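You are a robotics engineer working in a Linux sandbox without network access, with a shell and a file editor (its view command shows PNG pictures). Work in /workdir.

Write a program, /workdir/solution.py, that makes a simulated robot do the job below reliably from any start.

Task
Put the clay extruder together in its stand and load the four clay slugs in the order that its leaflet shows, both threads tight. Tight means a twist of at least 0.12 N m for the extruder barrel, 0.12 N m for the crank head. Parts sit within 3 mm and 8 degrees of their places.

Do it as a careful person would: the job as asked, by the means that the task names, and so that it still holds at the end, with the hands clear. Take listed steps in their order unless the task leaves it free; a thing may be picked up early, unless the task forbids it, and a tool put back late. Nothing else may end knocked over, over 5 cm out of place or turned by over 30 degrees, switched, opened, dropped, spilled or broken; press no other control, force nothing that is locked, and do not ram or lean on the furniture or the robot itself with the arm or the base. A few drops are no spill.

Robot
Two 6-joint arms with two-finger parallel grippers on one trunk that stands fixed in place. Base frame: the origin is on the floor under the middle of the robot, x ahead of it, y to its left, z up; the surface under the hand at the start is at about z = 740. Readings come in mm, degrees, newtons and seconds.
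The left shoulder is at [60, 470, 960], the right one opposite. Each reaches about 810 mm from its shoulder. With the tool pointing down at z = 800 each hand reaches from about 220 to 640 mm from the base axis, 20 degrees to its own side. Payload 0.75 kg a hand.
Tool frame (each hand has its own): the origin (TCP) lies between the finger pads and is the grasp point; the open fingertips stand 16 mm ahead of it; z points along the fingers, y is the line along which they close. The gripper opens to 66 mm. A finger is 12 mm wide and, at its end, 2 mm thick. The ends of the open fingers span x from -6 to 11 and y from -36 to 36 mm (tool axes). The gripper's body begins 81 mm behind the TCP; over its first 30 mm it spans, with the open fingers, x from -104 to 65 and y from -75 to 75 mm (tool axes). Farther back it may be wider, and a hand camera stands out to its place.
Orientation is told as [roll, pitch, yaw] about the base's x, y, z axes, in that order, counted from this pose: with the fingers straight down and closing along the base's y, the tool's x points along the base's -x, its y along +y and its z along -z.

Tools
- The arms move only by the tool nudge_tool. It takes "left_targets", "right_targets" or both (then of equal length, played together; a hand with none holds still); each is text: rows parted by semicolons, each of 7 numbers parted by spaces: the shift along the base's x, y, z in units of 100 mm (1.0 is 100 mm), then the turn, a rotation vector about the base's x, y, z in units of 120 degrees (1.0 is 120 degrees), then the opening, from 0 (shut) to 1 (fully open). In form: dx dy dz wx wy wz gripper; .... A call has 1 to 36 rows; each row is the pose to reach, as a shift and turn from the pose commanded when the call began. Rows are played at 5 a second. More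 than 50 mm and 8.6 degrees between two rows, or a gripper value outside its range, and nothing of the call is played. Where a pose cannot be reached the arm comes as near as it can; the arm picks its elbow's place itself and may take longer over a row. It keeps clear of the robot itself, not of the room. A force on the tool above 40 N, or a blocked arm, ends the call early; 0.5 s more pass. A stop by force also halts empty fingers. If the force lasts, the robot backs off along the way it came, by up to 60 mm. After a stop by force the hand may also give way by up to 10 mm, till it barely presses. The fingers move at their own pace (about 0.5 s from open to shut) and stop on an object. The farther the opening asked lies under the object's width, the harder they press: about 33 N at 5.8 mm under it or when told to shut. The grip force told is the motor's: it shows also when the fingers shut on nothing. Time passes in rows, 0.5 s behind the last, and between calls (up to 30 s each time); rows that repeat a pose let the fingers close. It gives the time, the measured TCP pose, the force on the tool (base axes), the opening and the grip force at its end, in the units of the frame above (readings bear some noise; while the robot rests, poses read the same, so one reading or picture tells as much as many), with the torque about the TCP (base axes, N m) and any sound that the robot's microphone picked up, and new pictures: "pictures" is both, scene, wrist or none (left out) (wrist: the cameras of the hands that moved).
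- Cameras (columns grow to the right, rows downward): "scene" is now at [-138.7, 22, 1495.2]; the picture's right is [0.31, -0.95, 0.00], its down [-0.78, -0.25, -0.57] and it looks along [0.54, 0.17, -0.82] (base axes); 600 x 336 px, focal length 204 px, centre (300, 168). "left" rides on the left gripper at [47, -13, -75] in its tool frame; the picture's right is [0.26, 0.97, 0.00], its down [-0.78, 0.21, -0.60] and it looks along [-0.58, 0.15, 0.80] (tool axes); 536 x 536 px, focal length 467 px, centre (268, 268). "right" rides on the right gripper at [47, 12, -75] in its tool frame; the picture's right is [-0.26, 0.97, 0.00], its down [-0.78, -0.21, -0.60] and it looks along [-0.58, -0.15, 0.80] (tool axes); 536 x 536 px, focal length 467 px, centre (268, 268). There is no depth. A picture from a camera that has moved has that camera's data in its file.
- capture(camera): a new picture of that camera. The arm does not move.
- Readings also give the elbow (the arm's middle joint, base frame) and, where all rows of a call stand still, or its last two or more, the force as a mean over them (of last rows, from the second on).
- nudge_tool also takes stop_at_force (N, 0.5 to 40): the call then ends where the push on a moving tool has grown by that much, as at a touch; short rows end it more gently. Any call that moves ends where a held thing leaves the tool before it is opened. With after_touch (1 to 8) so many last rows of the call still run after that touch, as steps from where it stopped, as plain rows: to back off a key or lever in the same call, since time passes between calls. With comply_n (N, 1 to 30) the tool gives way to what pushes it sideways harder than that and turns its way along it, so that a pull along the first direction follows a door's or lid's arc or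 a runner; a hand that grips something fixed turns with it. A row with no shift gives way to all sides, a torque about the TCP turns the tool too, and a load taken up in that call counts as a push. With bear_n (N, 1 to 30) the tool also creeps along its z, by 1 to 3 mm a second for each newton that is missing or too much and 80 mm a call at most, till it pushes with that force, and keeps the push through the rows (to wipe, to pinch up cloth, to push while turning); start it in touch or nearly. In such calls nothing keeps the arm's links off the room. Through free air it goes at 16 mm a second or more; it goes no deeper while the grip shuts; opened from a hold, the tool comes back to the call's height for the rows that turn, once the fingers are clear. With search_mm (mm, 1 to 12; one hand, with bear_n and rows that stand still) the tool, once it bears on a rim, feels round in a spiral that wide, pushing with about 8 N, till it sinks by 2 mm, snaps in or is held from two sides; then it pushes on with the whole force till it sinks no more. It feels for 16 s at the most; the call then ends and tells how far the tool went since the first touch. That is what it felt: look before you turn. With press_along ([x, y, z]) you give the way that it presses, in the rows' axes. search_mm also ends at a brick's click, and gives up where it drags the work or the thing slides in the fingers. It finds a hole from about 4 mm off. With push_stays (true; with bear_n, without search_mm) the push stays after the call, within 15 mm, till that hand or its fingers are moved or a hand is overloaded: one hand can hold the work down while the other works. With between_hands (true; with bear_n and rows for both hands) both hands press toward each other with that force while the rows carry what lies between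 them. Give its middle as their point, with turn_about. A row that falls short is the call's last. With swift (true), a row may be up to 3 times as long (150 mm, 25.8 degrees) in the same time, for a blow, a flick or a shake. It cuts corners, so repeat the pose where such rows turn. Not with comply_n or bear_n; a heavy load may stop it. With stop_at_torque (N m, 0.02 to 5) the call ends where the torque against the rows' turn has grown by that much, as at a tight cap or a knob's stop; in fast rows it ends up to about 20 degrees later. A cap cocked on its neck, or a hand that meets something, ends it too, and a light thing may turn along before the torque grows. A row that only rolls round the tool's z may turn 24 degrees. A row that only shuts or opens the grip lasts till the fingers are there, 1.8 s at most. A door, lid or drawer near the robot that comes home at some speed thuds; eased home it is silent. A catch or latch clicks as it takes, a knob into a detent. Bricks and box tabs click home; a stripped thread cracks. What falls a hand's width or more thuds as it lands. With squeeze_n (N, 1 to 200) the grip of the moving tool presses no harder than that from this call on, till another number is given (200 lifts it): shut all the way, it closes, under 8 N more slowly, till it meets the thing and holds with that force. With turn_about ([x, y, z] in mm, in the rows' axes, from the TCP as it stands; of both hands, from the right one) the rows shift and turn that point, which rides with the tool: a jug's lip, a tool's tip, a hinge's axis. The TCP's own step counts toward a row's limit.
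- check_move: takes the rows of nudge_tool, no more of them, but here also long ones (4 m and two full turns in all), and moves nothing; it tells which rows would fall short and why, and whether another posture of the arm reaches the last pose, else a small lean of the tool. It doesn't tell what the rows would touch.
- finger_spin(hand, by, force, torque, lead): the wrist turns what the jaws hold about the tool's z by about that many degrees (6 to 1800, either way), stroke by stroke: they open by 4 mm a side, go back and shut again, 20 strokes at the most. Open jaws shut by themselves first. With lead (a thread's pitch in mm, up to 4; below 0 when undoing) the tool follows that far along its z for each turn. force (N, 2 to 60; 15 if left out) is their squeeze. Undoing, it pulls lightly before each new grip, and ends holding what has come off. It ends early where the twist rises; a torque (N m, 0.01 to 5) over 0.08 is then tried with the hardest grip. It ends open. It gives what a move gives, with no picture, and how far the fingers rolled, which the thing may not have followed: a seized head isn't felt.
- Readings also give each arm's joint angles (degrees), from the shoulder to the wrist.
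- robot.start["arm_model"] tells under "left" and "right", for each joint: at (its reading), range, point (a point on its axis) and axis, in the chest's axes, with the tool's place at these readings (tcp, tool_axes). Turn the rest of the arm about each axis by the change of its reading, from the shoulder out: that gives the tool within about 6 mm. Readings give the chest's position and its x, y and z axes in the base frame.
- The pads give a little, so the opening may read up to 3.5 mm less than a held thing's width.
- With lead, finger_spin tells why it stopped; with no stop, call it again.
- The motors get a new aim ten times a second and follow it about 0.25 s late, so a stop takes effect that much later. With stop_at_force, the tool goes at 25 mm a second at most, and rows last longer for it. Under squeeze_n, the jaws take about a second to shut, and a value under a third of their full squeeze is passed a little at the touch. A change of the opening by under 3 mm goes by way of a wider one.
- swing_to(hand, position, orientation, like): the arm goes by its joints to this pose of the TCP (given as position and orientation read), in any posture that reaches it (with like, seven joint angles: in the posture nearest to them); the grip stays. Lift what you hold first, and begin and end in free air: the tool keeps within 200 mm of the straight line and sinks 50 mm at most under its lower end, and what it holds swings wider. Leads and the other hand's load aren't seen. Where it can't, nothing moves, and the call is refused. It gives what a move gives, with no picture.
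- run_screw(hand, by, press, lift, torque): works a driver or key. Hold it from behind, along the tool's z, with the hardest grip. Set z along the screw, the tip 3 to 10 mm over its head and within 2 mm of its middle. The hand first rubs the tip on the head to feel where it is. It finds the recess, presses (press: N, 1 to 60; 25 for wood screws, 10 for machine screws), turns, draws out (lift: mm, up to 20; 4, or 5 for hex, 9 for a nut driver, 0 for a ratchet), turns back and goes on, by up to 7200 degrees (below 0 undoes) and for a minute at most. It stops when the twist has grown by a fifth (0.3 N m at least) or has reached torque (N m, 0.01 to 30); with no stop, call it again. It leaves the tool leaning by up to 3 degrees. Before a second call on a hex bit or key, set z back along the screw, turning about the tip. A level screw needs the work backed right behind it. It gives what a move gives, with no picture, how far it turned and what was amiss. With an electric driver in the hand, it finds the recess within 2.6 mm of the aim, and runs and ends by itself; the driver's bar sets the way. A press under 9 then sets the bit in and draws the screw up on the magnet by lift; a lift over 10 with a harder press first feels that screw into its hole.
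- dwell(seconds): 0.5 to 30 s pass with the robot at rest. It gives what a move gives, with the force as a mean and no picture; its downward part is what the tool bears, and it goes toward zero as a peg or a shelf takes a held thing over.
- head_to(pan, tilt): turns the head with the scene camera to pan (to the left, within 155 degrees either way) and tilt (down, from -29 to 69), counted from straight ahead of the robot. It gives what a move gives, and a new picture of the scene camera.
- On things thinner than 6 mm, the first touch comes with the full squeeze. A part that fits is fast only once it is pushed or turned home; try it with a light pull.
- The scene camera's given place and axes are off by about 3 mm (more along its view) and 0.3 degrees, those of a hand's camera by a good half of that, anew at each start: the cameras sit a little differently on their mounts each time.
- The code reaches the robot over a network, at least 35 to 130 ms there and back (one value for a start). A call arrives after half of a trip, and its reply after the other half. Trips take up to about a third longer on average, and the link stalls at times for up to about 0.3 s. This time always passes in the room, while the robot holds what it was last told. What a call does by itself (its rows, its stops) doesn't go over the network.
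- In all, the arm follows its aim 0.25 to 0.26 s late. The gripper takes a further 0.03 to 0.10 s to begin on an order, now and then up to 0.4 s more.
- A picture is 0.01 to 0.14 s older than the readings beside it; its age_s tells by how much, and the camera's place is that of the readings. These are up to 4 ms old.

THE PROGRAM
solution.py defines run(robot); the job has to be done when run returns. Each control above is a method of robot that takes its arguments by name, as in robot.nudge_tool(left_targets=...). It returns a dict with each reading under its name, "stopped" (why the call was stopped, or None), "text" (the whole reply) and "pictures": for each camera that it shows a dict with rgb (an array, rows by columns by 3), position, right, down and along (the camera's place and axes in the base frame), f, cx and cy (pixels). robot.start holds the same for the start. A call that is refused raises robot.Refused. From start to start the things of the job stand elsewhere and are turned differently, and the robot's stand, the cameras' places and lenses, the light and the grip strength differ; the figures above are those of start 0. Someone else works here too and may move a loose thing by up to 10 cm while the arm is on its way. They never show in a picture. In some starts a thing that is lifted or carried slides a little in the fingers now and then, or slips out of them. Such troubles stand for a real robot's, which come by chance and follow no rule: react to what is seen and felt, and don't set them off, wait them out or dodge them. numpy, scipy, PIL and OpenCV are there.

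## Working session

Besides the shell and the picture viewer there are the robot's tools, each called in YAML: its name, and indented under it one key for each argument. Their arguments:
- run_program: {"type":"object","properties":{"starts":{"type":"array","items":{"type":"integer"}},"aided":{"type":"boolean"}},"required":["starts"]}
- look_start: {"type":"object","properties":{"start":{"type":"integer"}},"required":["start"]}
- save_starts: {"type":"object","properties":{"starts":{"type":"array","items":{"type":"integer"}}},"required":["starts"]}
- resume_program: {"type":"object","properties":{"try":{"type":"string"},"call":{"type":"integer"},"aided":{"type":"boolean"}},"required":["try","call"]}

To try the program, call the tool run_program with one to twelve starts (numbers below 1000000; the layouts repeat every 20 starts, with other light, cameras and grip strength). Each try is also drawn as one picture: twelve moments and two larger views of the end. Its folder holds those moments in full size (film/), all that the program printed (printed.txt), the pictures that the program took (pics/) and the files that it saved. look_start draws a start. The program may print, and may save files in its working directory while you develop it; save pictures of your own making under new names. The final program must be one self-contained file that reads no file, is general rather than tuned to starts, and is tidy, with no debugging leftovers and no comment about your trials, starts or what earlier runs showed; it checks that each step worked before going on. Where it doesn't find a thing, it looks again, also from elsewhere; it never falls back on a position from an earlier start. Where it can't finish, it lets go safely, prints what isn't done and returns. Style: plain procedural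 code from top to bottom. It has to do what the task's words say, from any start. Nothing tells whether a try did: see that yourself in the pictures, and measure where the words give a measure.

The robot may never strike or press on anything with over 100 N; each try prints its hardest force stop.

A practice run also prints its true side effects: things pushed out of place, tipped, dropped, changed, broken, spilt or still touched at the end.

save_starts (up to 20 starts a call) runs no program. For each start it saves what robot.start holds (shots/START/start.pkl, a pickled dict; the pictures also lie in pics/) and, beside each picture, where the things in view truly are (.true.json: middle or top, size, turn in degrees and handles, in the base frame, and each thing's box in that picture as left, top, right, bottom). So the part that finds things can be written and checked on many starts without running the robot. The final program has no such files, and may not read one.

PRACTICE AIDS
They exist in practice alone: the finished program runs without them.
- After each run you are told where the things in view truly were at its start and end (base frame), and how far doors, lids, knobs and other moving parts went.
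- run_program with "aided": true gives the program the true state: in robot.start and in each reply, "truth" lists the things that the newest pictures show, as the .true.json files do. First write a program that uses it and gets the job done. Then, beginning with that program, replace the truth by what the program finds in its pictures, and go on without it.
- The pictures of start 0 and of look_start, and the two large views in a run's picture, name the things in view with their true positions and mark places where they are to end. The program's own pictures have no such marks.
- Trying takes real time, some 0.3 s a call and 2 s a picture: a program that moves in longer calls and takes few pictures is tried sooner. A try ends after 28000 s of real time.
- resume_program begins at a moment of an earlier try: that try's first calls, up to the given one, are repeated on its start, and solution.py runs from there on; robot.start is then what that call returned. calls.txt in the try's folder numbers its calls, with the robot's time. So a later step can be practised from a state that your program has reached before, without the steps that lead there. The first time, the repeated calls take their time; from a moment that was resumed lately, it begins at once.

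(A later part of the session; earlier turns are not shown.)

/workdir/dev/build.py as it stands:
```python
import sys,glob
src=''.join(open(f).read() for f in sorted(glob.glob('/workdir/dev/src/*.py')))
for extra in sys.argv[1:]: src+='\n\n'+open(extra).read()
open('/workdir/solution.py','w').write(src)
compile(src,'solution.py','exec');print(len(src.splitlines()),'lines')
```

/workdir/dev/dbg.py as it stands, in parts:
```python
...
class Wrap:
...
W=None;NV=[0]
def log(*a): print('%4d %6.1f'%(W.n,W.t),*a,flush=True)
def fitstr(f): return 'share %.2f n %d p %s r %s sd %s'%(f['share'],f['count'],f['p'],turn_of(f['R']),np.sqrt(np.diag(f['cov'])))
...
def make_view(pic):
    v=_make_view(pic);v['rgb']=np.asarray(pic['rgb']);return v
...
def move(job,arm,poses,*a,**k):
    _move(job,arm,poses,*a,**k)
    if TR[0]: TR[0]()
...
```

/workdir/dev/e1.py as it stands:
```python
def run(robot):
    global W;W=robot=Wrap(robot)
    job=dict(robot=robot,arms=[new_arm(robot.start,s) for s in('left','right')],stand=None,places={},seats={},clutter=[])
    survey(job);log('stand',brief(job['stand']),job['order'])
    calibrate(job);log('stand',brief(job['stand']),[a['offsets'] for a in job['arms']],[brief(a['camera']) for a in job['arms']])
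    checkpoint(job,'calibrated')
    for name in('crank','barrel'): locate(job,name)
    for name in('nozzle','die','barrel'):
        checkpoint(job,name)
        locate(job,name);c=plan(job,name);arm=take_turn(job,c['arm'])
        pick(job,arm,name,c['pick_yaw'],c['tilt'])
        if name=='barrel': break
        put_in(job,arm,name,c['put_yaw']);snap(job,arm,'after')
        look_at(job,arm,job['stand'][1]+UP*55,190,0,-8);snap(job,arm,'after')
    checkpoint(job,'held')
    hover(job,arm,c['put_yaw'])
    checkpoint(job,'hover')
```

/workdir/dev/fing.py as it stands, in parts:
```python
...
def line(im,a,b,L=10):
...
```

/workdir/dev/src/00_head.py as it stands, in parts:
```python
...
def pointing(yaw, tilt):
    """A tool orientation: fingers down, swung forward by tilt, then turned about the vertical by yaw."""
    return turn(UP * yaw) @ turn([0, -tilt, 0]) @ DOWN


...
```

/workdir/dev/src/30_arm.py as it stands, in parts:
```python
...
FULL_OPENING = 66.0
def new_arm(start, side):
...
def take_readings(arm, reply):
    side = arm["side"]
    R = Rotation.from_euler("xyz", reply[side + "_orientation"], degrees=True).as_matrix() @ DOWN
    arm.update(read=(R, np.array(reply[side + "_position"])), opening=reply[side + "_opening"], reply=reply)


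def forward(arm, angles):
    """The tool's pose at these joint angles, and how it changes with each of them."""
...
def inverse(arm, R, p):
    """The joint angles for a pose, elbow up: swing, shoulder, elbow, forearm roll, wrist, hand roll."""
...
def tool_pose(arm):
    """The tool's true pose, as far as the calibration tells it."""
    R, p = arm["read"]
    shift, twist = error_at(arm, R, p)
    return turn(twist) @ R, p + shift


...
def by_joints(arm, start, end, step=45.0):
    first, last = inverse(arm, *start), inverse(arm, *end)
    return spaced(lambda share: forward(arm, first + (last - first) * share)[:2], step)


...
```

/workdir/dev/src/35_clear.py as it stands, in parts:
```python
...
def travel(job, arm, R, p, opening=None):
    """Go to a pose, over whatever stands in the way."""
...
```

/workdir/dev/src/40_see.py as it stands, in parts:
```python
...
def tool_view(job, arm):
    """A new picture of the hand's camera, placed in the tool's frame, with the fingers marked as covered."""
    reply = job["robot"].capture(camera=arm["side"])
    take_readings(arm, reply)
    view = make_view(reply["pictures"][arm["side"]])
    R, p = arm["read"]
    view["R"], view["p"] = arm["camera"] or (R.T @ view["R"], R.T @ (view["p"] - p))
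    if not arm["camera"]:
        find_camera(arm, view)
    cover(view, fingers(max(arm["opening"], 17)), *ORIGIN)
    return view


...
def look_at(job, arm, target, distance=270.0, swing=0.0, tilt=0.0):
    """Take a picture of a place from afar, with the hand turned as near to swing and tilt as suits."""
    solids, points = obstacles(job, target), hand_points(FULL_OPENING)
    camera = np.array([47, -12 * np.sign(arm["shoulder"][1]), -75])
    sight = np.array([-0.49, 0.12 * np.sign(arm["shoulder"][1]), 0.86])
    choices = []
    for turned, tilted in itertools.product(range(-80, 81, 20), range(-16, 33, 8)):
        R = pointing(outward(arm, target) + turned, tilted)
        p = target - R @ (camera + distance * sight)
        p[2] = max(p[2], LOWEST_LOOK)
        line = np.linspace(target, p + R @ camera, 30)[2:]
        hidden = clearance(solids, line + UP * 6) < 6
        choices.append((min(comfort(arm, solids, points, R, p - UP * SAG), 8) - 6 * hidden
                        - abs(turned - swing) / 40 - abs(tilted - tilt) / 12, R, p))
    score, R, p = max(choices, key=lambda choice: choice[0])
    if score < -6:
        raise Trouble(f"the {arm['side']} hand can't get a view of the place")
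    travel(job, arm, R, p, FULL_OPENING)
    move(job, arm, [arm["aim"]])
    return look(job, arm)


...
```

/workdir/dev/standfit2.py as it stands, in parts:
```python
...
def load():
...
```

run_program:
  starts: [0,11]

```text
start 0: the program crashed; ended at 13 s after 6 calls; force stops 0; side effects: none; picture: runs/008_start0/film.png
truly, at the start (base frame, mm): extruder nozzle middle [539.0, 13.0, 749.0], turned 169.0 degrees; die disc middle [497.0, -235.0, 757.0], turned -88.0 degrees; purple clay slug middle [379.0, -153.0, 747.0], turned -7.0 degrees; white clay slug middle [370.0, 121.0, 747.0], turned -46.0 degrees; black clay slug middle [413.0, 156.0, 747.0], turned -100.0 degrees; extruder barrel middle [552.0, -161.0, 783.0], turned -97.0 degrees; crank head middle [485.0, 137.0, 779.0], turned 54.0 degrees; extruder stand middle [425.0, -15.0, 765.0], turned -90.0 degrees; label middle [393.0, 323.0, 802.0], turned -90.0 degrees; die rest middle [497.0, -235.0, 747.0], turned -88.0 degrees; oval teal stone middle [365.0, -335.0, 745.0], turned -90.0 degrees; label stand middle [395.0, 323.0, 771.0], turned -90.0 degrees; small daisy stone middle [330.0, -382.0, 745.0], turned -70.0 degrees; purple teardrop stone middle [398.0, -384.0, 745.0], turned -115.0 degrees; pink mailer right inner wall middle [343.0, 413.0, 741.0], turned to -0.0 degrees (shut 90.0, open 0.0); extruder leaflet middle [696.0, 1.0, 873.0], turned -93.0 degrees
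truly, at the end (base frame, mm): extruder nozzle middle [539.0, 13.0, 749.0], turned 169.0 degrees; die disc middle [497.0, -235.0, 757.0], turned -88.0 degrees; purple clay slug middle [379.0, -153.0, 747.0], turned -7.0 degrees; white clay slug middle [370.0, 121.0, 747.0], turned -46.0 degrees; pink clay slug middle [255.0, -65.0, 747.0], turned 174.0 degrees; black clay slug middle [413.0, 156.0, 747.0], turned -100.0 degrees; extruder barrel middle [552.0, -161.0, 783.0], turned -97.0 degrees; crank head middle [485.0, 137.0, 779.0], turned 54.0 degrees; extruder stand middle [425.0, -15.0, 765.0], turned -90.0 degrees; brass necklace middle [394.0, -540.0, 753.0], turned -90.0 degrees; small daisy stone middle [330.0, -382.0, 745.0], turned -70.0 degrees; setting pad middle [395.0, -540.0, 745.0], turned -90.0 degrees; purple teardrop stone middle [398.0, -384.0, 745.0], turned -115.0 degrees; oval teal stone middle [365.0, -335.0, 745.0], turned -90.0 degrees; square pink stone middle [465.0, -382.0, 745.0], turned -80.0 degrees; round yellow stone middle [430.0, -335.0, 745.0], turned -105.0 degrees
truly, parts that move: pink mailer right inner wall turns from 90 (shut) to 0 (open) degrees: -0 at the start, -0 to -0 on the way, -0 at the end; pink mailer right outer wall turns from 90 (shut) to 0 (open) degrees: -0 at the start, -0 to -0 on the way, -0 at the end; pink mailer right front ear turns from 90 (shut) to 0 (open) degrees: -0 at the start, -0 to -0 on the way, -0 at the end; pink mailer right back ear turns from 90 (shut) to 0 (open) degrees: 0 at the start, 0 to 0 on the way, 0 at the end; pink mailer front wall turns from 90 (shut) to 0 (open) degrees: 0 at the start, 0 to 0 on the way, 0 at the end
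   3    6.8 stand (R[0.  0.  0.4] [420.1 -10.6 740. ]) ['purple', 'white', 'pink', 'black']
   3    6.8 look_at  left [420.1 -10.6 770. ] 310 0 0
   6   12.4 TEXT capture taken
Traceback (most recent call last):
  File "solution.py", line 1098, in run
    calibrate(job);log('stand',brief(job['stand']),[a['offsets'] for a in job['arms']],[brief(a['camera']) for a in job['arms']])
    ~~~~~~~~~^^^^^
  File "solution.py", line 745, in calibrate
    view = look_at(job, arm, p, distance, swing, tilt)
  File "solution.py", line 1074, in g
    try: r=f(*a,**k)
           ~^^^^^^^^
  File "solution.py", line 731, in look_at
    return look(job, arm)
  File "solution.py", line 704, in look
    view = tool_view(job, arm)
  File "solution.py", line 663, in tool_view
    take_readings(arm, reply)
    ~~~~~~~~~~~~~^^^^^^^^^^^^
  File "solution.py", line 433, in take_readings
    R = Rotation.from_euler("xyz", reply[side + "_orientation"], degrees=True).as_matrix() @ DOWN
                                   ~~~~~^^^^^^^^^^^^^^^^^^^^^^^
KeyError: 'left_orientation'

start 11: the program crashed; ended at 12 s after 6 calls; force stops 0; side effects: none; picture: runs/008_start11/film.png
truly, at the start (base frame, mm): extruder nozzle middle [492.0, -127.0, 749.0], turned -9.0 degrees; die disc middle [311.0, -198.0, 757.0], turned -105.0 degrees; purple clay slug middle [279.0, 29.0, 747.0], turned 128.0 degrees; pink clay slug middle [298.0, 93.0, 747.0], turned 103.0 degrees; brass piston middle [490.0, -177.0, 748.0], turned -103.0 degrees; extruder barrel middle [417.0, 118.0, 783.0], turned -132.0 degrees; crank head middle [489.0, 43.0, 779.0], turned -140.0 degrees; die rest middle [311.0, -198.0, 747.0], turned -105.0 degrees; extruder stand middle [375.0, -65.0, 765.0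], turned -90.0 degrees; label middle [343.0, 273.0, 802.0], turned -90.0 degrees; round yellow stone middle [380.0, -385.0, 745.0], turned -105.0 degrees; oval teal stone middle [315.0, -385.0, 745.0], turned -90.0 degrees; extruder leaflet middle [666.0, -114.0, 873.0], turned -96.0 degrees; label stand middle [345.0, 273.0, 771.0], turned -90.0 degrees; purple teardrop stone middle [348.0, -434.0, 745.0], turned -115.0 degrees; square pink stone middle [415.0, -432.0, 745.0], turned -80.0 degrees
truly, at the end (base frame, mm): extruder nozzle middle [492.0, -127.0, 749.0], turned -9.0 degrees; die disc middle [311.0, -198.0, 757.0], turned -105.0 degrees; purple clay slug middle [279.0, 29.0, 747.0], turned 128.0 degrees; white clay slug middle [280.0, -107.0, 747.0], turned 89.0 degrees; black clay slug middle [231.0, -101.0, 747.0], turned 128.0 degrees; brass piston middle [490.0, -177.0, 748.0], turned -103.0 degrees; extruder barrel middle [417.0, 118.0, 783.0], turned -132.0 degrees; crank head middle [489.0, 43.0, 779.0], turned -140.0 degrees; extruder stand middle [375.0, -65.0, 765.0], turned -90.0 degrees; purple teardrop stone middle [348.0, -434.0, 745.0], turned -115.0 degrees; small daisy stone middle [280.0, -432.0, 745.0], turned -70.0 degrees; square pink stone middle [415.0, -432.0, 745.0], turned -80.0 degrees; round yellow stone middle [380.0, -385.0, 745.0], turned -105.0 degrees; brass necklace middle [344.0, -590.0, 753.0], turned -90.0 degrees; setting pad middle [345.0, -590.0, 745.0], turned -90.0 degrees; label middle [343.0, 273.0, 802.0], turned -90.0 degrees
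truly, parts that move: pink mailer right back ear turns from 90 (shut) to 0 (open) degrees: 0 at the start, 0 to 0 on the way, 0 at the end; pink mailer right outer wall turns from 90 (shut) to 0 (open) degrees: -0 at the start, -0 to -0 on the way, -0 at the end; pink mailer back wall turns from 90 (shut) to 0 (open) degrees: -0 at the start, -0 to -0 on the way, -0 at the end; pink mailer right inner wall turns from 90 (shut) to 0 (open) degrees: -0 at the start, -0 to -0 on the way, -0 at the end; pink mailer right front ear turns from 90 (shut) to 0 (open) degrees: -0 at the start, -0 to -0 on the way, -0 at the end; pink mailer right lid wing turns from 90 (shut) to 0 (open) degrees: 0 at the start, 0 to 0 on the way, 0 at the end
   3    6.8 stand (R[ 0.   0.  -0.4] [378.4 -55.9 740. ]) ['purple', 'white', 'pink', 'black']
   3    6.8 look_at  left [378.4 -55.9 770. ] 310 0 0
   6   12.2 TEXT capture taken
Traceback (most recent call last):
  File "solution.py", line 1098, in run
    calibrate(job);log('stand',brief(job['stand']),[a['offsets'] for a in job['arms']],[brief(a['camera']) for a in job['arms']])
    ~~~~~~~~~^^^^^
  File "solution.py", line 745, in calibrate
    view = look_at(job, arm, p, distance, swing, tilt)
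  File "solution.py", line 1074, in g
    try: r=f(*a,**k)
           ~^^^^^^^^
  File "solution.py", line 731, in look_at
    return look(job, arm)
  File "solution.py", line 704, in look
    view = tool_view(job, arm)
  File "solution.py", line 663, in tool_view
    take_readings(arm, reply)
    ~~~~~~~~~~~~~^^^^^^^^^^^^
  File "solution.py", line 433, in take_readings
    R = Rotation.from_euler("xyz", reply[side + "_orientation"], degrees=True).as_matrix() @ DOWN
                                   ~~~~~^^^^^^^^^^^^^^^^^^^^^^^
KeyError: 'left_orientation'
```

```bash
cd /workdir && python3 - <<'E'
p='/workdir/dev/src/40_see.py';s=open(p).read()
s=s.replace('''    reply = job["robot"].capture(camera=arm["side"])
    take_readings(arm, reply)
    view = make_view(reply["pictures"][arm["side"]])
''','''    move(job, arm, [arm["aim"]], pictures="wrist")
    view = make_view(arm["reply"]["pictures"][arm["side"]])
''')
s=s.replace('''    travel(job, arm, R, p, FULL_OPENING)
    move(job, arm, [arm["aim"]])
''','''    travel(job, arm, R, p, FULL_OPENING)
''')
open(p,'w').write(s)
p='/workdir/dev/dbg.py';s=open(p).read()
s=s.replace("def log(*a): print('%4d %6.1f'%(W.n,W.t),*a,flush=True)","LOG=[None]\ndef log(*a):\n    LOG[0]=LOG[0] or open('log.txt','w');print('%4d %6.1f'%(W.n,W.t),*a,flush=True,file=LOG[0])")
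s+='''
def guarded(body):
    def run(robot):
        global W;W=Wrap(robot)
        try: body(W)
        except Exception as e:
            import traceback;log(traceback.format_exc());print('EXC',repr(e))
    return run
'''
open(p,'w').write(s)
p='/workdir/dev/e1.py';s=open(p).read()
s=s.replace("def run(robot):\n    global W;W=robot=Wrap(robot)\n","@guarded\ndef run(robot):\n")
open(p,'w').write(s)
E
cat > dev/ov.py <<'E'
import sys,glob,cv2,numpy as np
# ov.py run cols size pattern...   (pattern: glob on file name, or a-b call range)
run,cols,size=sys.argv[1],int(sys.argv[2]),int(sys.argv[3]);fs=[]
for r in run.split(','):
  al=sorted(glob.glob('/workdir/runs/%s*/ov/*.png'%r))
  for a in sys.argv[4:] or ['*']:
    if a[0].isdigit() and '-' in a:
        lo,hi=map(int,a.split('-'));fs+=[f for f in al if lo<=int(f.split('/')[-1][:4])<=hi]
    elif a.isdigit(): fs+=[f for f in al if int(f.split('/')[-1][:4])==int(a)]
    else: fs+=[f for f in al if a=='*' or a in f.split('/')[-1]]
T=[cv2.resize(cv2.imread(f),(size,size),interpolation=cv2.INTER_AREA) for f in fs];print(len(T))
while len(T)%cols:T.append(T[0]*0)
cv2.imwrite('/workdir/view/tmp.png',np.vstack([np.hstack(T[k:k+cols]) for k in range(0,len(T),cols)]))
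E
python3 dev/build.py dev/dbg.py dev/e1.py
```

```text
1118 lines
```

run_program:
  starts: [11]

```text
start 11: the program ran to its end; ended at 154 s after 90 calls; force stops 0; side effects: ex nozzle is still touched; picture: runs/009_start11/film.png
truly, at the start (base frame, mm): extruder nozzle middle [492.0, -127.0, 749.0], turned -9.0 degrees; die disc middle [311.0, -198.0, 757.0], turned -105.0 degrees; purple clay slug middle [279.0, 29.0, 747.0], turned 128.0 degrees; pink clay slug middle [298.0, 93.0, 747.0], turned 103.0 degrees; brass piston middle [490.0, -177.0, 748.0], turned -103.0 degrees; extruder barrel middle [417.0, 118.0, 783.0], turned -132.0 degrees; crank head middle [489.0, 43.0, 779.0], turned -140.0 degrees; die rest middle [311.0, -198.0, 747.0], turned -105.0 degrees; extruder stand middle [375.0, -65.0, 765.0], turned -90.0 degrees; label middle [343.0, 273.0, 802.0], turned -90.0 degrees; round yellow stone middle [380.0, -385.0, 745.0], turned -105.0 degrees; oval teal stone middle [315.0, -385.0, 745.0], turned -90.0 degrees; extruder leaflet middle [666.0, -114.0, 873.0], turned -96.0 degrees; label stand middle [345.0, 273.0, 771.0], turned -90.0 degrees; purple teardrop stone middle [348.0, -434.0, 745.0], turned -115.0 degrees; square pink stone middle [415.0, -432.0, 745.0], turned -80.0 degrees
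truly, at the end (base frame, mm): extruder nozzle middle [376.0, -64.0, 798.0], turned -90.0 degrees; die disc middle [311.0, -198.0, 757.0], turned -105.0 degrees; black clay slug middle [231.0, -101.0, 747.0], turned 128.0 degrees; extruder barrel middle [417.0, 118.0, 783.0], turned -132.0 degrees; crank head middle [489.0, 43.0, 779.0], turned -140.0 degrees; extruder stand middle [375.0, -65.0, 765.0], turned -90.0 degrees; die rest middle [311.0, -198.0, 747.0], turned -105.0 degrees; pink mailer right back ear middle [371.0, 434.0, 741.0], turned to 0.0 degrees (shut 90.0, open 0.0); pink mailer right outer wall middle [293.0, 425.0, 741.0], turned to -0.0 degrees (shut 90.0, open 0.0); pink mailer back wall middle [373.0, 535.0, 741.0], turned to -0.0 degrees (shut 90.0, open 0.0); pink mailer middle [293.0, 535.0, 741.0], turned -90.0 degrees; pink mailer right wall top middle [293.0, 394.0, 741.0], turned to -0.0 degrees (shut 90.0, open 0.0); label middle [343.0, 273.0, 802.0], turned -90.0 degrees; extruder leaflet middle [666.0, -114.0, 873.0], turned -96.0 degrees; pink mailer right inner wall middle [293.0, 363.0, 741.0], turned to -0.0 degrees (shut 90.0, open 0.0); pink mailer right lid wing middle [453.0, 441.0, 741.0], turned to 0.0 degrees (shut 90.0, open 0.0)
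truly, parts that move: pink mailer right back ear turns from 90 (shut) to 0 (open) degrees: 0 at the start, 0 to 0 on the way, 0 at the end; pink mailer right outer wall turns from 90 (shut) to 0 (open) degrees: -0 at the start, -0 to -0 on the way, -0 at the end; pink mailer back wall turns from 90 (shut) to 0 (open) degrees: -0 at the start, -0 to -0 on the way, -0 at the end; pink mailer right inner wall turns from 90 (shut) to 0 (open) degrees: -0 at the start, -0 to -0 on the way, -0 at the end; pink mailer right front ear turns from 90 (shut) to 0 (open) degrees: -0 at the start, -0 to -0 on the way, -0 at the end; pink mailer right lid wing turns from 90 (shut) to 0 (open) degrees: 0 at the start, 0 to 0 on the way, 0 at the end; pink mailer right wall top turns from 90 (shut) to 0 (open) degrees: -0 at the start, -0 to -0 on the way, -0 at the end
EXC Trouble('the nozzle did not go in')
```

```bash
cd /workdir && cut -c1-260 runs/009_start11/log.txt | grep -v '^  File\|^    ' ; python3 dev/ov.py 009 6 256
```

```text
   3    6.8 stand (R[ 0.   0.  -0.4] [378.4 -55.9 740. ]) ['purple', 'white', 'pink', 'black']
   3    6.8 look_at  left [378.4 -55.9 770. ] 310 0 0
   5   12.7   look_at -> 
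   5   12.7   fit calibrate share 0.85 n 391 p [382.2 -73.7 767.6] r [-1.6 -2.3  1.3] sd [0.2 0.2 0.4 0.2 0.2 0.2] from [379.2 -64.7 763.1]
   5   12.7 look_at  left [371.3 -57.5 770. ] 230 60 0
   7   21.2   look_at -> 
   7   21.2   fit calibrate share 0.79 n 536 p [369.7 -56.6 776.5] r [0.6 0.2 1.8] sd [0.1 0.1 0.2 0.1 0.1 0.1] from [370.9 -58.1 769. ]
   7   21.2 look_at  left [374.1 -60.9 769.9] 230 -60 0
   9   27.2   look_at -> 
   9   27.2   fit calibrate share 0.80 n 582 p [372.5 -61.6 773.9] r [0.1 0.1 1. ] sd [0.1 0.1 0.2 0.1 0.1 0.1] from [374.9 -60.4 769.9]
   9   27.2 look_at  left [376.  -61.5 769.9] 260 0 24
  11   32.2   look_at -> 
  11   32.2   fit calibrate share 0.89 n 399 p [378.8 -64.  768.7] r [0.4 0.7 1.4] sd [0.2 0.2 0.2 0.1 0.2 0.2] from [375.9 -61.3 769. ]
  11   32.2 look_at  left [376.  -62.  769.8] 220 0 -8
  13   35.7   look_at -> 
  13   35.7   fit calibrate share 0.88 n 566 p [374.4 -60.8 772.2] r [0.  0.4 0.6] sd [0.1 0.1 0.2 0.1 0.1 0.1] from [376.3 -61.3 769.7]
  14   41.2 look_at  right [376.6 -61.6 769.8] 310 0 0
  16   45.4   look_at -> 
  16   45.4   fit calibrate share 0.77 n 396 p [390.5 -64.6 766. ] r [-0.4 -4.8 -1. ] sd [0.2 0.2 0.4 0.2 0.3 0.2] from [374.3 -58.9 761.3]
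  16   45.4 look_at  right [365.  -68.3 769.7] 230 60 0
  18   54.7   look_at -> 
  18   54.7   fit calibrate share 0.65 n 573 p [364.1 -62.2 773.3] r [ 0.6  1.5 -1.3] sd [0.1 0.1 0.2 0.1 0.1 0.1] from [366.  -67.7 769.5]
  18   54.7 look_at  right [374.3 -62.9 769.7] 230 -60 0
  20   61.6   look_at -> 
  20   61.6   fit calibrate share 0.72 n 531 p [376.5 -66.3 773.8] r [-0.8 -0.   0.8] sd [0.1 0.1 0.2 0.1 0.1 0.1] from [374.  -62.  769.7]
  20   61.6 look_at  right [376.7 -60.9 769.7] 260 0 24
  22   65.9   look_at -> 
  22   65.9   fit calibrate share 0.89 n 403 p [382.3 -61.7 774.4] r [-1.1 -0.3 -0.5] sd [0.2 0.1 0.2 0.1 0.2 0.1] from [376.4 -61.1 770.4]
  22   65.9 look_at  right [374.5 -62.3 769.5] 220 0 -8
  24   70.0   look_at -> 
  24   70.0   fit calibrate share 0.76 n 567 p [373.6 -63.5 771. ] r [-0.3 -1.1  0.3] sd [0.1 0.1 0.2 0.1 0.1 0.1] from [374.1 -61.8 769.2]
  25   74.6 stand (R[ 0.  -0.2  0.4] [374.7 -62.3 739.5]) [array([ 0.8, -0.3,  0.5, -0.8,  1.3,  1.6]), array([-1.3, -0. , -0.6,  3.1,  1.7, -3.7])] ['(R[-31.2 -24.   72.3] [ 46.6 -12.7 -76.8])', '(R[-25.7 -33.2 100.9] [ 47.2  11.4 -74.4])']
  25   74.6 CHECKPOINT calibrated
  25   74.6 locate  crank
  26   75.6 look_at  right [ 484.  -116.   779.5]
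  28   80.0   look_at -> 
  28   80.0   fit fit_part share 0.97 n 77 p [486.8  46.2 739.9] r [ 0.   0.1 41.1] sd [0.8 1.3 1.4 0.3 0.3 1.2] from [488.  44. 740.]
  28   80.0   fit fit_part share 0.31 n 135 p [ 491.7 -126.4  739.9] r [ -0.   -0.2 131.4] sd [0.7 0.4 1.4 0.3 0.3 0.5] from [ 488. -128.  740.]
  28   80.0   fit fit_part share 0.35 n 73 p [406.9 -70.7 739.4] r [  0.1  -0.  141.4] sd [0.4 0.7 1.8 0.3 0.3 1. ] from [418. -74. 740.]
  28   80.0   recognise   crank -> (R[ 0.   0.1 41.1] [486.8  46.2 739.9])
  28   80.0 locate  barrel
  30   86.2 look_at  left [414.  126.  782.5]
  32   90.4   look_at -> 
  32   90.4   fit fit_part share 0.38 n 125 p [482.   66.7 741.2] r [-0.   0.2 -0. ] sd [1.3 1.  1.4 0.3 0.3 0. ] from [476.  58. 740.]
  32   90.4   fit fit_part share 0.45 n 142 p [426.5 114.  739. ] r [-0.  0. -0.] sd [0.8 0.6 1.4 0.3 0.3 0. ] from [428. 112. 740.]
  32   90.4   fit fit_part share 0.41 n 116 p [359.  246.4 740.9] r [-0.1  0.1 -0. ] sd [0.6 0.4 1.3 0.3 0.4 0. ] from [362. 240. 740.]
  32   90.4   recognise   barrel -> None
  32   90.4 look_at  left [446.  132.  782.5]
  34   93.6   look_at -> 
  34   93.6   fit fit_part share 0.37 n 129 p [495.9  52.9 741.6] r [-0.1  0.1 -0. ] sd [1.2 1.  1.4 0.3 0.3 0. ] from [476.  58. 740.]
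  34   93.6   fit fit_part share 0.55 n 152 p [407.2 126.7 737.6] r [-0.2 -0.1 -0. ] sd [0.5 0.5 1.1 0.3 0.3 0. ] from [402. 134. 740.]
  34   93.6   fit fit_part share 0.87 n 150 p [411.8 122.8 741.5] r [ 0.   0.3 -0. ] sd [0.4 0.3 1.  0.2 0.2 0. ] from [420. 114. 740.]
  34   93.6   recognise   barrel -> (R[ 0.   0.3 -0. ] [411.8 122.8 741.5])
  34   93.6 CHECKPOINT nozzle
  34   93.6 locate  nozzle
  36   98.6 look_at  right [ 496. -118.  749.]
  38  102.9   look_at -> 
  38  102.9   fit fit_part share 0.87 n 126 p [ 491.6 -125.9  740.2] r [-0.   0.  21.3] sd [0.6 0.3 1.1 0.4 0.4 1.5] from [ 492. -126.  740.]
  38  102.9   fit fit_part share 0.56 n 39 p [489.5  45.  739.8] r [-0.   0.  20.9] sd [1.2 1.8 1.9 0.4 0.4 3.6] from [496.  36. 740.]
  38  102.9   recognise   nozzle -> (R[-0.   0.  21.3] [ 491.6 -125.9  740.2])
  38  102.9   plan  nozzle -> {arm=right tilt=0 pick_yaw=111.33 put_yaw=30.37 comfort=9.19}
  38  102.9 pick  right nozzle 111.33 0
  41  109.8   steer 3 5 4.0,1.6,-35.2/1.5 -2.4,-1.4,-8.0/0.2 -0.4,0.4,-0.4/0.2 | cmd-read [ 1.5  0.1 -2.8]
  42  110.5   fit fit_part share 0.95 n 298 p [ 491.6 -127.1  742.4] r [ 0.1  0.1 22. ] sd [0.1 0.1 0.2 0.2 0.3 0.4] from [ 491.6 -125.9  740.2]
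  44  113.2   steer 2 4 -0.2,-0.6,-9.7/0.9 -0.7,-0.1,-4.2/0.3 -0.3,0.6,-0.9/0.3 | cmd-read [ 0.7  0.7 -5.3]
  56  122.3   steer 0.8 1.0 -0.3,0.6,-12.9/0.3 2.6,3.0,1.6/1.0 -1.8,0.2,2.1/0.3 -0.5,-0.3,2.0/0.2 -0.1,-0.1,1.9/0.1 0.9,-0.3,1.7/0.3 1.2,-0.0,1.8/0.4 1.3,0.2,2.0/0.6 0.2,1.8,1.8/0.5 0.2,1.2,3.2/0.3 0.6,1.2,3.1/0.2 1.4,1.0,2.5/0.4 1.1,0.1,0.9/0.3 | cmd-read [ 8
  57  123.5   fingers 0 -> 31.0 33.0
  59  125.2   fit measure_load share 0.95 n 276 p [ 3.7 -0.1 14.9] r [-127.7  126.2   -0.3] sd [0.1 0.  0.1 0.3 0.2 0.3] from [ 3.6  0.  15.7]
  59  125.2 put_in  right nozzle 30.37
  61  130.3   steer 2.5 4 2.3,5.2,-14.0/2.7 0.0,1.4,-2.6/0.6 | cmd-read [ 2.7  6.3 19.8]
  62  131.1   fit measure_load share 0.90 n 276 p [ 3.6 -0.1 15. ] r [-127.7  126.3    0. ] sd [0.1 0.  0.1 0.3 0.2 0.4] from [ 3.7 -0.1 14.9]
  62  131.1   fit measure_mouth share 0.80 n 480 p [375.3 -64.7 792.5] r [-0.2 -0.3  0.7] sd [0.  0.1 0.1 0.1 0.1 0.1] from [374.7 -62.3 790.2]
  62  131.1   measure_mouth   -> (R[-0.2 -0.3  0.8] [375.3 -64.7 792.4])
  62  131.1   fingertip_room right -> 8.98
  69  138.0   steer 1.0 3 -4.2,-33.0,-6.4/1.5 2.2,-2.3,-4.5/1.0 0.1,-0.0,-4.9/0.8 -2.3,0.0,-7.9/0.7 -2.2,-0.5,-8.1/0.7 0.8,-2.3,-2.8/0.4 1.4,-1.0,2.2/0.3 -0.3,0.0,3.0/0.3 | cmd-read [ 2.6  1.1 -1. ]
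  81  147.3   steer 0.5 1.2 -0.3,0.0,-2.5/0.3 -0.2,1.1,1.5/0.3 -0.2,1.1,1.6/0.3 0.4,1.5,1.6/0.2 -1.1,0.2,-1.1/0.1 -0.4,-0.7,-1.3/0.1 -0.3,-0.8,-1.1/0.2 -0.2,-1.0,-1.1/0.1 0.5,-0.7,0.1/0.1 1.1,0.4,1.8/0.2 0.7,0.8,1.9/0.1 1.1,1.2,1.7/0.4 0.8,1.0,1.6/0.4 | cmd-re
  90  154.2   lower_into  right 31.40 [375.3 -64.7 792.4] 7.48 -> 1.30
  90  154.2 put_in TROUBLE the nozzle did not go in
  90  154.2 Traceback (most recent call last):
<run_path>.Trouble: the nozzle did not go in

25
```

View /workdir/view/tmp.png

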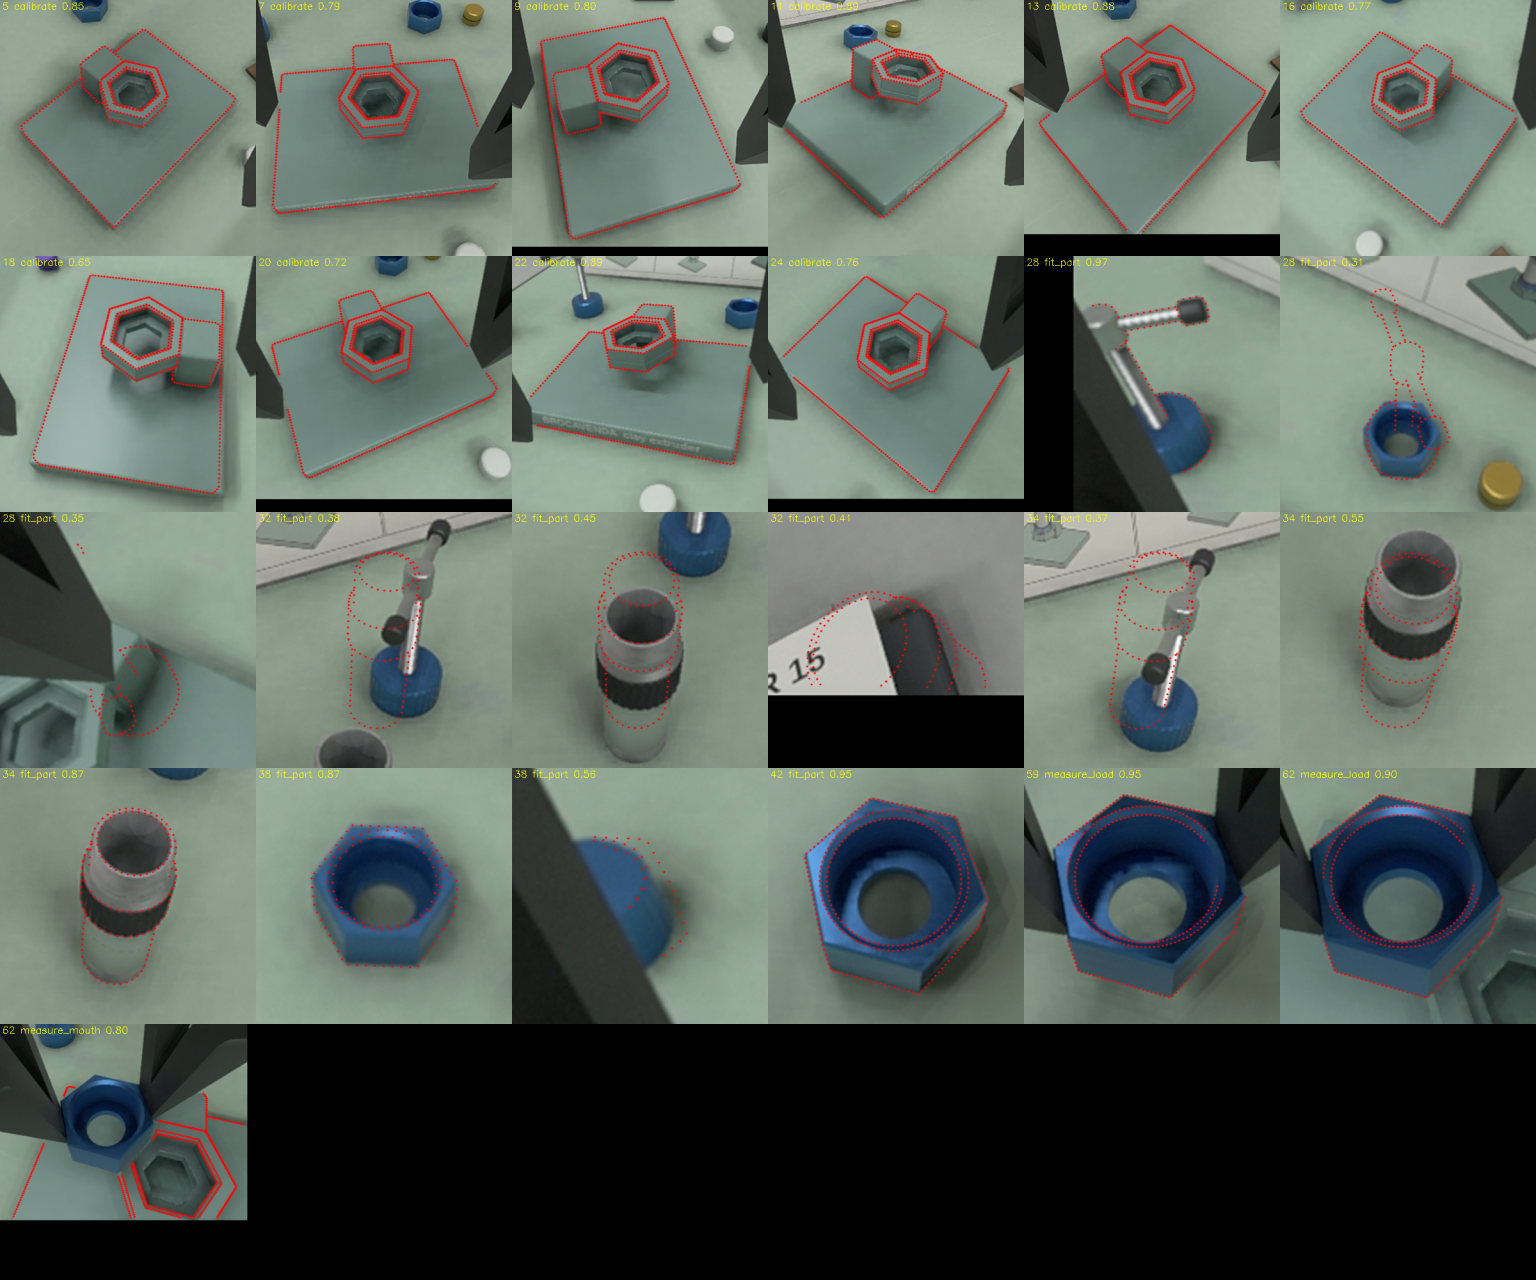

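```bash
cd /workdir && python3 - <<'E'
p='/workdir/dev/dbg.py';s=open(p).read()
s+='''
CALLS=[]
_play=play
def play(job,arm,poses,*a,**k):
    before=arm['aim'];r=_play(job,arm,poses,*a,**k);rp=arm['reply'];sd=arm['side']
    CALLS.append(dict(n=W.n,t=W.t,side=sd,rows=len(poses),qc=inverse(arm,*poses[-1]),qr=inverse(arm,*arm['read']),qj=np.delete(rp[sd+'_joint angles'],2),aim=poses[-1],read=arm['read'],true=tool_pose(arm),
        F=rp[sd+'_force'],T=rp[sd+'_torque'],op=arm['opening'],stopped=r,tag=TAG[0],load=arm['load'] and dict(arm['load'])))
    with open('calls.pkl','ab') as f: pickle.dump(CALLS[-1],f)
    return r
TAG=['']
'''
open(p,'w').write(s)
E
cat > dev/e2.py <<'E'
@guarded
def run(robot):
    arm=new_arm(robot.start,'right');job=dict(robot=robot)
    rng=np.random.default_rng(1)
    for pose in ((pointing(30,0),np.array([375,-65,900.])),(pointing(50,28),np.array([475,35,900.]))):
        TAG[0]='go';move(job,arm,by_joints(arm,arm['aim'],pose))
        q=inverse(arm,*pose)
        def go(dq,tag,rows=1):
            TAG[0]=tag;move(job,arm,[forward(arm,q+dq)[:2]]*rows)
        d=np.zeros(6);s=np.array([.25,.35,.25,.4,.4,.4])
        for sign,n in ((1,12),(-1,22),(1,16)):
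            for k in range(n): d=d+sign*s;go(d,'ramp')
        for k in range(3): go(d,'still')
        for k in range(8): d=d+s*.3;go(d,'fine')
        for m in (2,4,8,-12,-4,-2,8,4,-8,-2): d=d+s*m;go(d,'jump');go(d,'still')
E
python3 dev/build.py dev/dbg.py dev/e2.py
```

```text
1126 lines
```

run_program:
  starts: [11,2]

```text
start 11: the program ran to its end; ended at 53 s after 67 calls; force stops 0; side effects: none; picture: runs/010_start11/film.png
truly, at the start (base frame, mm): extruder nozzle middle [492.0, -127.0, 749.0], turned -9.0 degrees; die disc middle [311.0, -198.0, 757.0], turned -105.0 degrees; purple clay slug middle [279.0, 29.0, 747.0], turned 128.0 degrees; pink clay slug middle [298.0, 93.0, 747.0], turned 103.0 degrees; brass piston middle [490.0, -177.0, 748.0], turned -103.0 degrees; extruder barrel middle [417.0, 118.0, 783.0], turned -132.0 degrees; crank head middle [489.0, 43.0, 779.0], turned -140.0 degrees; die rest middle [311.0, -198.0, 747.0], turned -105.0 degrees; extruder stand middle [375.0, -65.0, 765.0], turned -90.0 degrees; label middle [343.0, 273.0, 802.0], turned -90.0 degrees; round yellow stone middle [380.0, -385.0, 745.0], turned -105.0 degrees; oval teal stone middle [315.0, -385.0, 745.0], turned -90.0 degrees; extruder leaflet middle [666.0, -114.0, 873.0], turned -96.0 degrees; label stand middle [345.0, 273.0, 771.0], turned -90.0 degrees; purple teardrop stone middle [348.0, -434.0, 745.0], turned -115.0 degrees; square pink stone middle [415.0, -432.0, 745.0], turned -80.0 degrees
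truly, at the end (base frame, mm): extruder nozzle middle [492.0, -127.0, 749.0], turned -9.0 degrees; die disc middle [311.0, -198.0, 757.0], turned -105.0 degrees; purple clay slug middle [279.0, 29.0, 747.0], turned 128.0 degrees; white clay slug middle [280.0, -107.0, 747.0], turned 89.0 degrees; pink clay slug middle [298.0, 93.0, 747.0], turned 103.0 degrees; extruder barrel middle [417.0, 118.0, 783.0], turned -132.0 degrees; crank head middle [489.0, 43.0, 779.0], turned -140.0 degrees; extruder stand middle [375.0, -65.0, 765.0], turned -90.0 degrees; die rest middle [311.0, -198.0, 747.0], turned -105.0 degrees; label middle [343.0, 273.0, 802.0], turned -90.0 degrees; extruder leaflet middle [666.0, -114.0, 873.0], turned -96.0 degrees; label stand middle [345.0, 273.0, 771.0], turned -90.0 degrees; small daisy stone middle [280.0, -432.0, 745.0], turned -70.0 degrees; purple teardrop stone middle [348.0, -434.0, 745.0], turned -115.0 degrees; square pink stone middle [415.0, -432.0, 745.0], turned -80.0 degrees; pink mailer right inner wall middle [293.0, 363.0, 741.0], turned to -0.0 degrees (shut 90.0, open 0.0)
truly, parts that move: pink mailer right inner wall turns from 90 (shut) to 0 (open) degrees: -0 at the start, -0 to -0 on the way, -0 at the end
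EXC Refused('row 1 steps farther than a row can; nothing moved')

start 2: the program ran to its end; ended at 58 s after 67 calls; force stops 0; side effects: none; picture: runs/010_start2/film.png
truly, at the start (base frame, mm): extruder nozzle middle [534.0, 231.0, 749.0], turned -48.0 degrees; die disc middle [573.0, -113.0, 757.0], turned -110.0 degrees; purple clay slug middle [424.0, 252.0, 747.0], turned -28.0 degrees; white clay slug middle [453.0, 204.0, 747.0], turned -113.0 degrees; pink clay slug middle [302.0, 240.0, 747.0], turned -122.0 degrees; black clay slug middle [385.0, 292.0, 747.0], turned 3.0 degrees; brass piston middle [413.0, -71.0, 748.0], turned 168.0 degrees; extruder barrel middle [351.0, -195.0, 783.0], turned 142.0 degrees; crank head middle [350.0, 110.0, 779.0], turned -121.0 degrees; label middle [443.0, 423.0, 802.0], turned -90.0 degrees; label stand middle [445.0, 423.0, 771.0], turned -90.0 degrees; extruder stand middle [475.0, 85.0, 765.0], turned -90.0 degrees; pink mailer right inner wall middle [393.0, 513.0, 741.0], turned to -0.0 degrees (shut 90.0, open 0.0); die rest middle [573.0, -113.0, 747.0], turned -110.0 degrees; pink mailer right wall top middle [393.0, 544.0, 741.0], turned to -0.0 degrees (shut 90.0, open 0.0); small daisy stone middle [380.0, -282.0, 745.0], turned -70.0 degrees
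truly, at the end (base frame, mm): extruder nozzle middle [534.0, 231.0, 749.0], turned -48.0 degrees; purple clay slug middle [424.0, 252.0, 747.0], turned -28.0 degrees; white clay slug middle [453.0, 204.0, 747.0], turned -113.0 degrees; pink clay slug middle [302.0, 240.0, 747.0], turned -122.0 degrees; black clay slug middle [385.0, 292.0, 747.0], turned 3.0 degrees; brass piston middle [413.0, -71.0, 748.0], turned 168.0 degrees; extruder barrel middle [351.0, -195.0, 783.0], turned 142.0 degrees; crank head middle [350.0, 110.0, 779.0], turned -121.0 degrees; label middle [443.0, 423.0, 802.0], turned -90.0 degrees; small daisy stone middle [380.0, -282.0, 745.0], turned -70.0 degrees; label stand middle [445.0, 423.0, 771.0], turned -90.0 degrees; extruder stand middle [475.0, 85.0, 765.0], turned -90.0 degrees; purple teardrop stone middle [448.0, -284.0, 745.0], turned -115.0 degrees; pink mailer right inner wall middle [393.0, 513.0, 741.0], turned to -0.0 degrees (shut 90.0, open 0.0); pink mailer right wall top middle [393.0, 544.0, 741.0], turned to -0.0 degrees (shut 90.0, open 0.0); pink mailer right outer wall middle [393.0, 575.0, 741.0], turned to -0.0 degrees (shut 90.0, open 0.0)
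truly, parts that move: pink mailer right inner wall turns from 90 (shut) to 0 (open) degrees: -0 at the start, -0 to -0 on the way, -0 at the end; pink mailer right wall top turns from 90 (shut) to 0 (open) degrees: -0 at the start, -0 to -0 on the way, -0 at the end; pink mailer right outer wall turns from 90 (shut) to 0 (open) degrees: -0 at the start, -0 to -0 on the way, -0 at the end
EXC Refused('row 1 steps farther than a row can; nothing moved')
```

```bash
cd /workdir && cat > dev/calls.py <<'E'
import pickle,glob,numpy as np
def calls(run):
    out=[]
    with open(glob.glob('/workdir/runs/%s*/calls.pkl'%run)[0],'rb') as f:
        while True:
            try: out.append(pickle.load(f))
            except EOFError: return out
E
cat > dev/an11.py <<'E'
from calls import *
import cv2,sys
img=np.full((900,1500,3),255,np.uint8)
for r,run in enumerate(sys.argv[1:]):
    C=calls(run);qc=np.array([c['qc'] for c in C]);qr=np.array([c['qr'] for c in C])
    for j in range(6):
        x0,y0=(j%3)*500,(r*2+j//3)*225
        e=qc[:,j]-qr[:,j];d=np.r_[0,np.diff(qr[:,j])];sx=490/len(C)
        for v in(-2,-1,0,1,2): cv2.line(img,(x0,int(y0+112-v*50)),(x0+490,int(y0+112-v*50)),(200,200,200) if v else (0,0,0))
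        for a,col in((e,(0,0,255)),(d,(255,0,0))):
            P=np.c_[x0+np.arange(len(C))*sx,y0+112-a.clip(-2.2,2.2)*50].astype(np.int32);cv2.polylines(img,[P],False,col,1,cv2.LINE_AA)
            for p in P: cv2.circle(img,tuple(map(int,p)),2,col,-1)
        cv2.putText(img,'%s j%d'%(run,j),(x0+5,y0+15),0,.5,(0,0,0))
cv2.imwrite('/workdir/view/tmp.png',img)
E
python3 dev/an11.py 010_start11 010_start2
```

```text
(no output)
```

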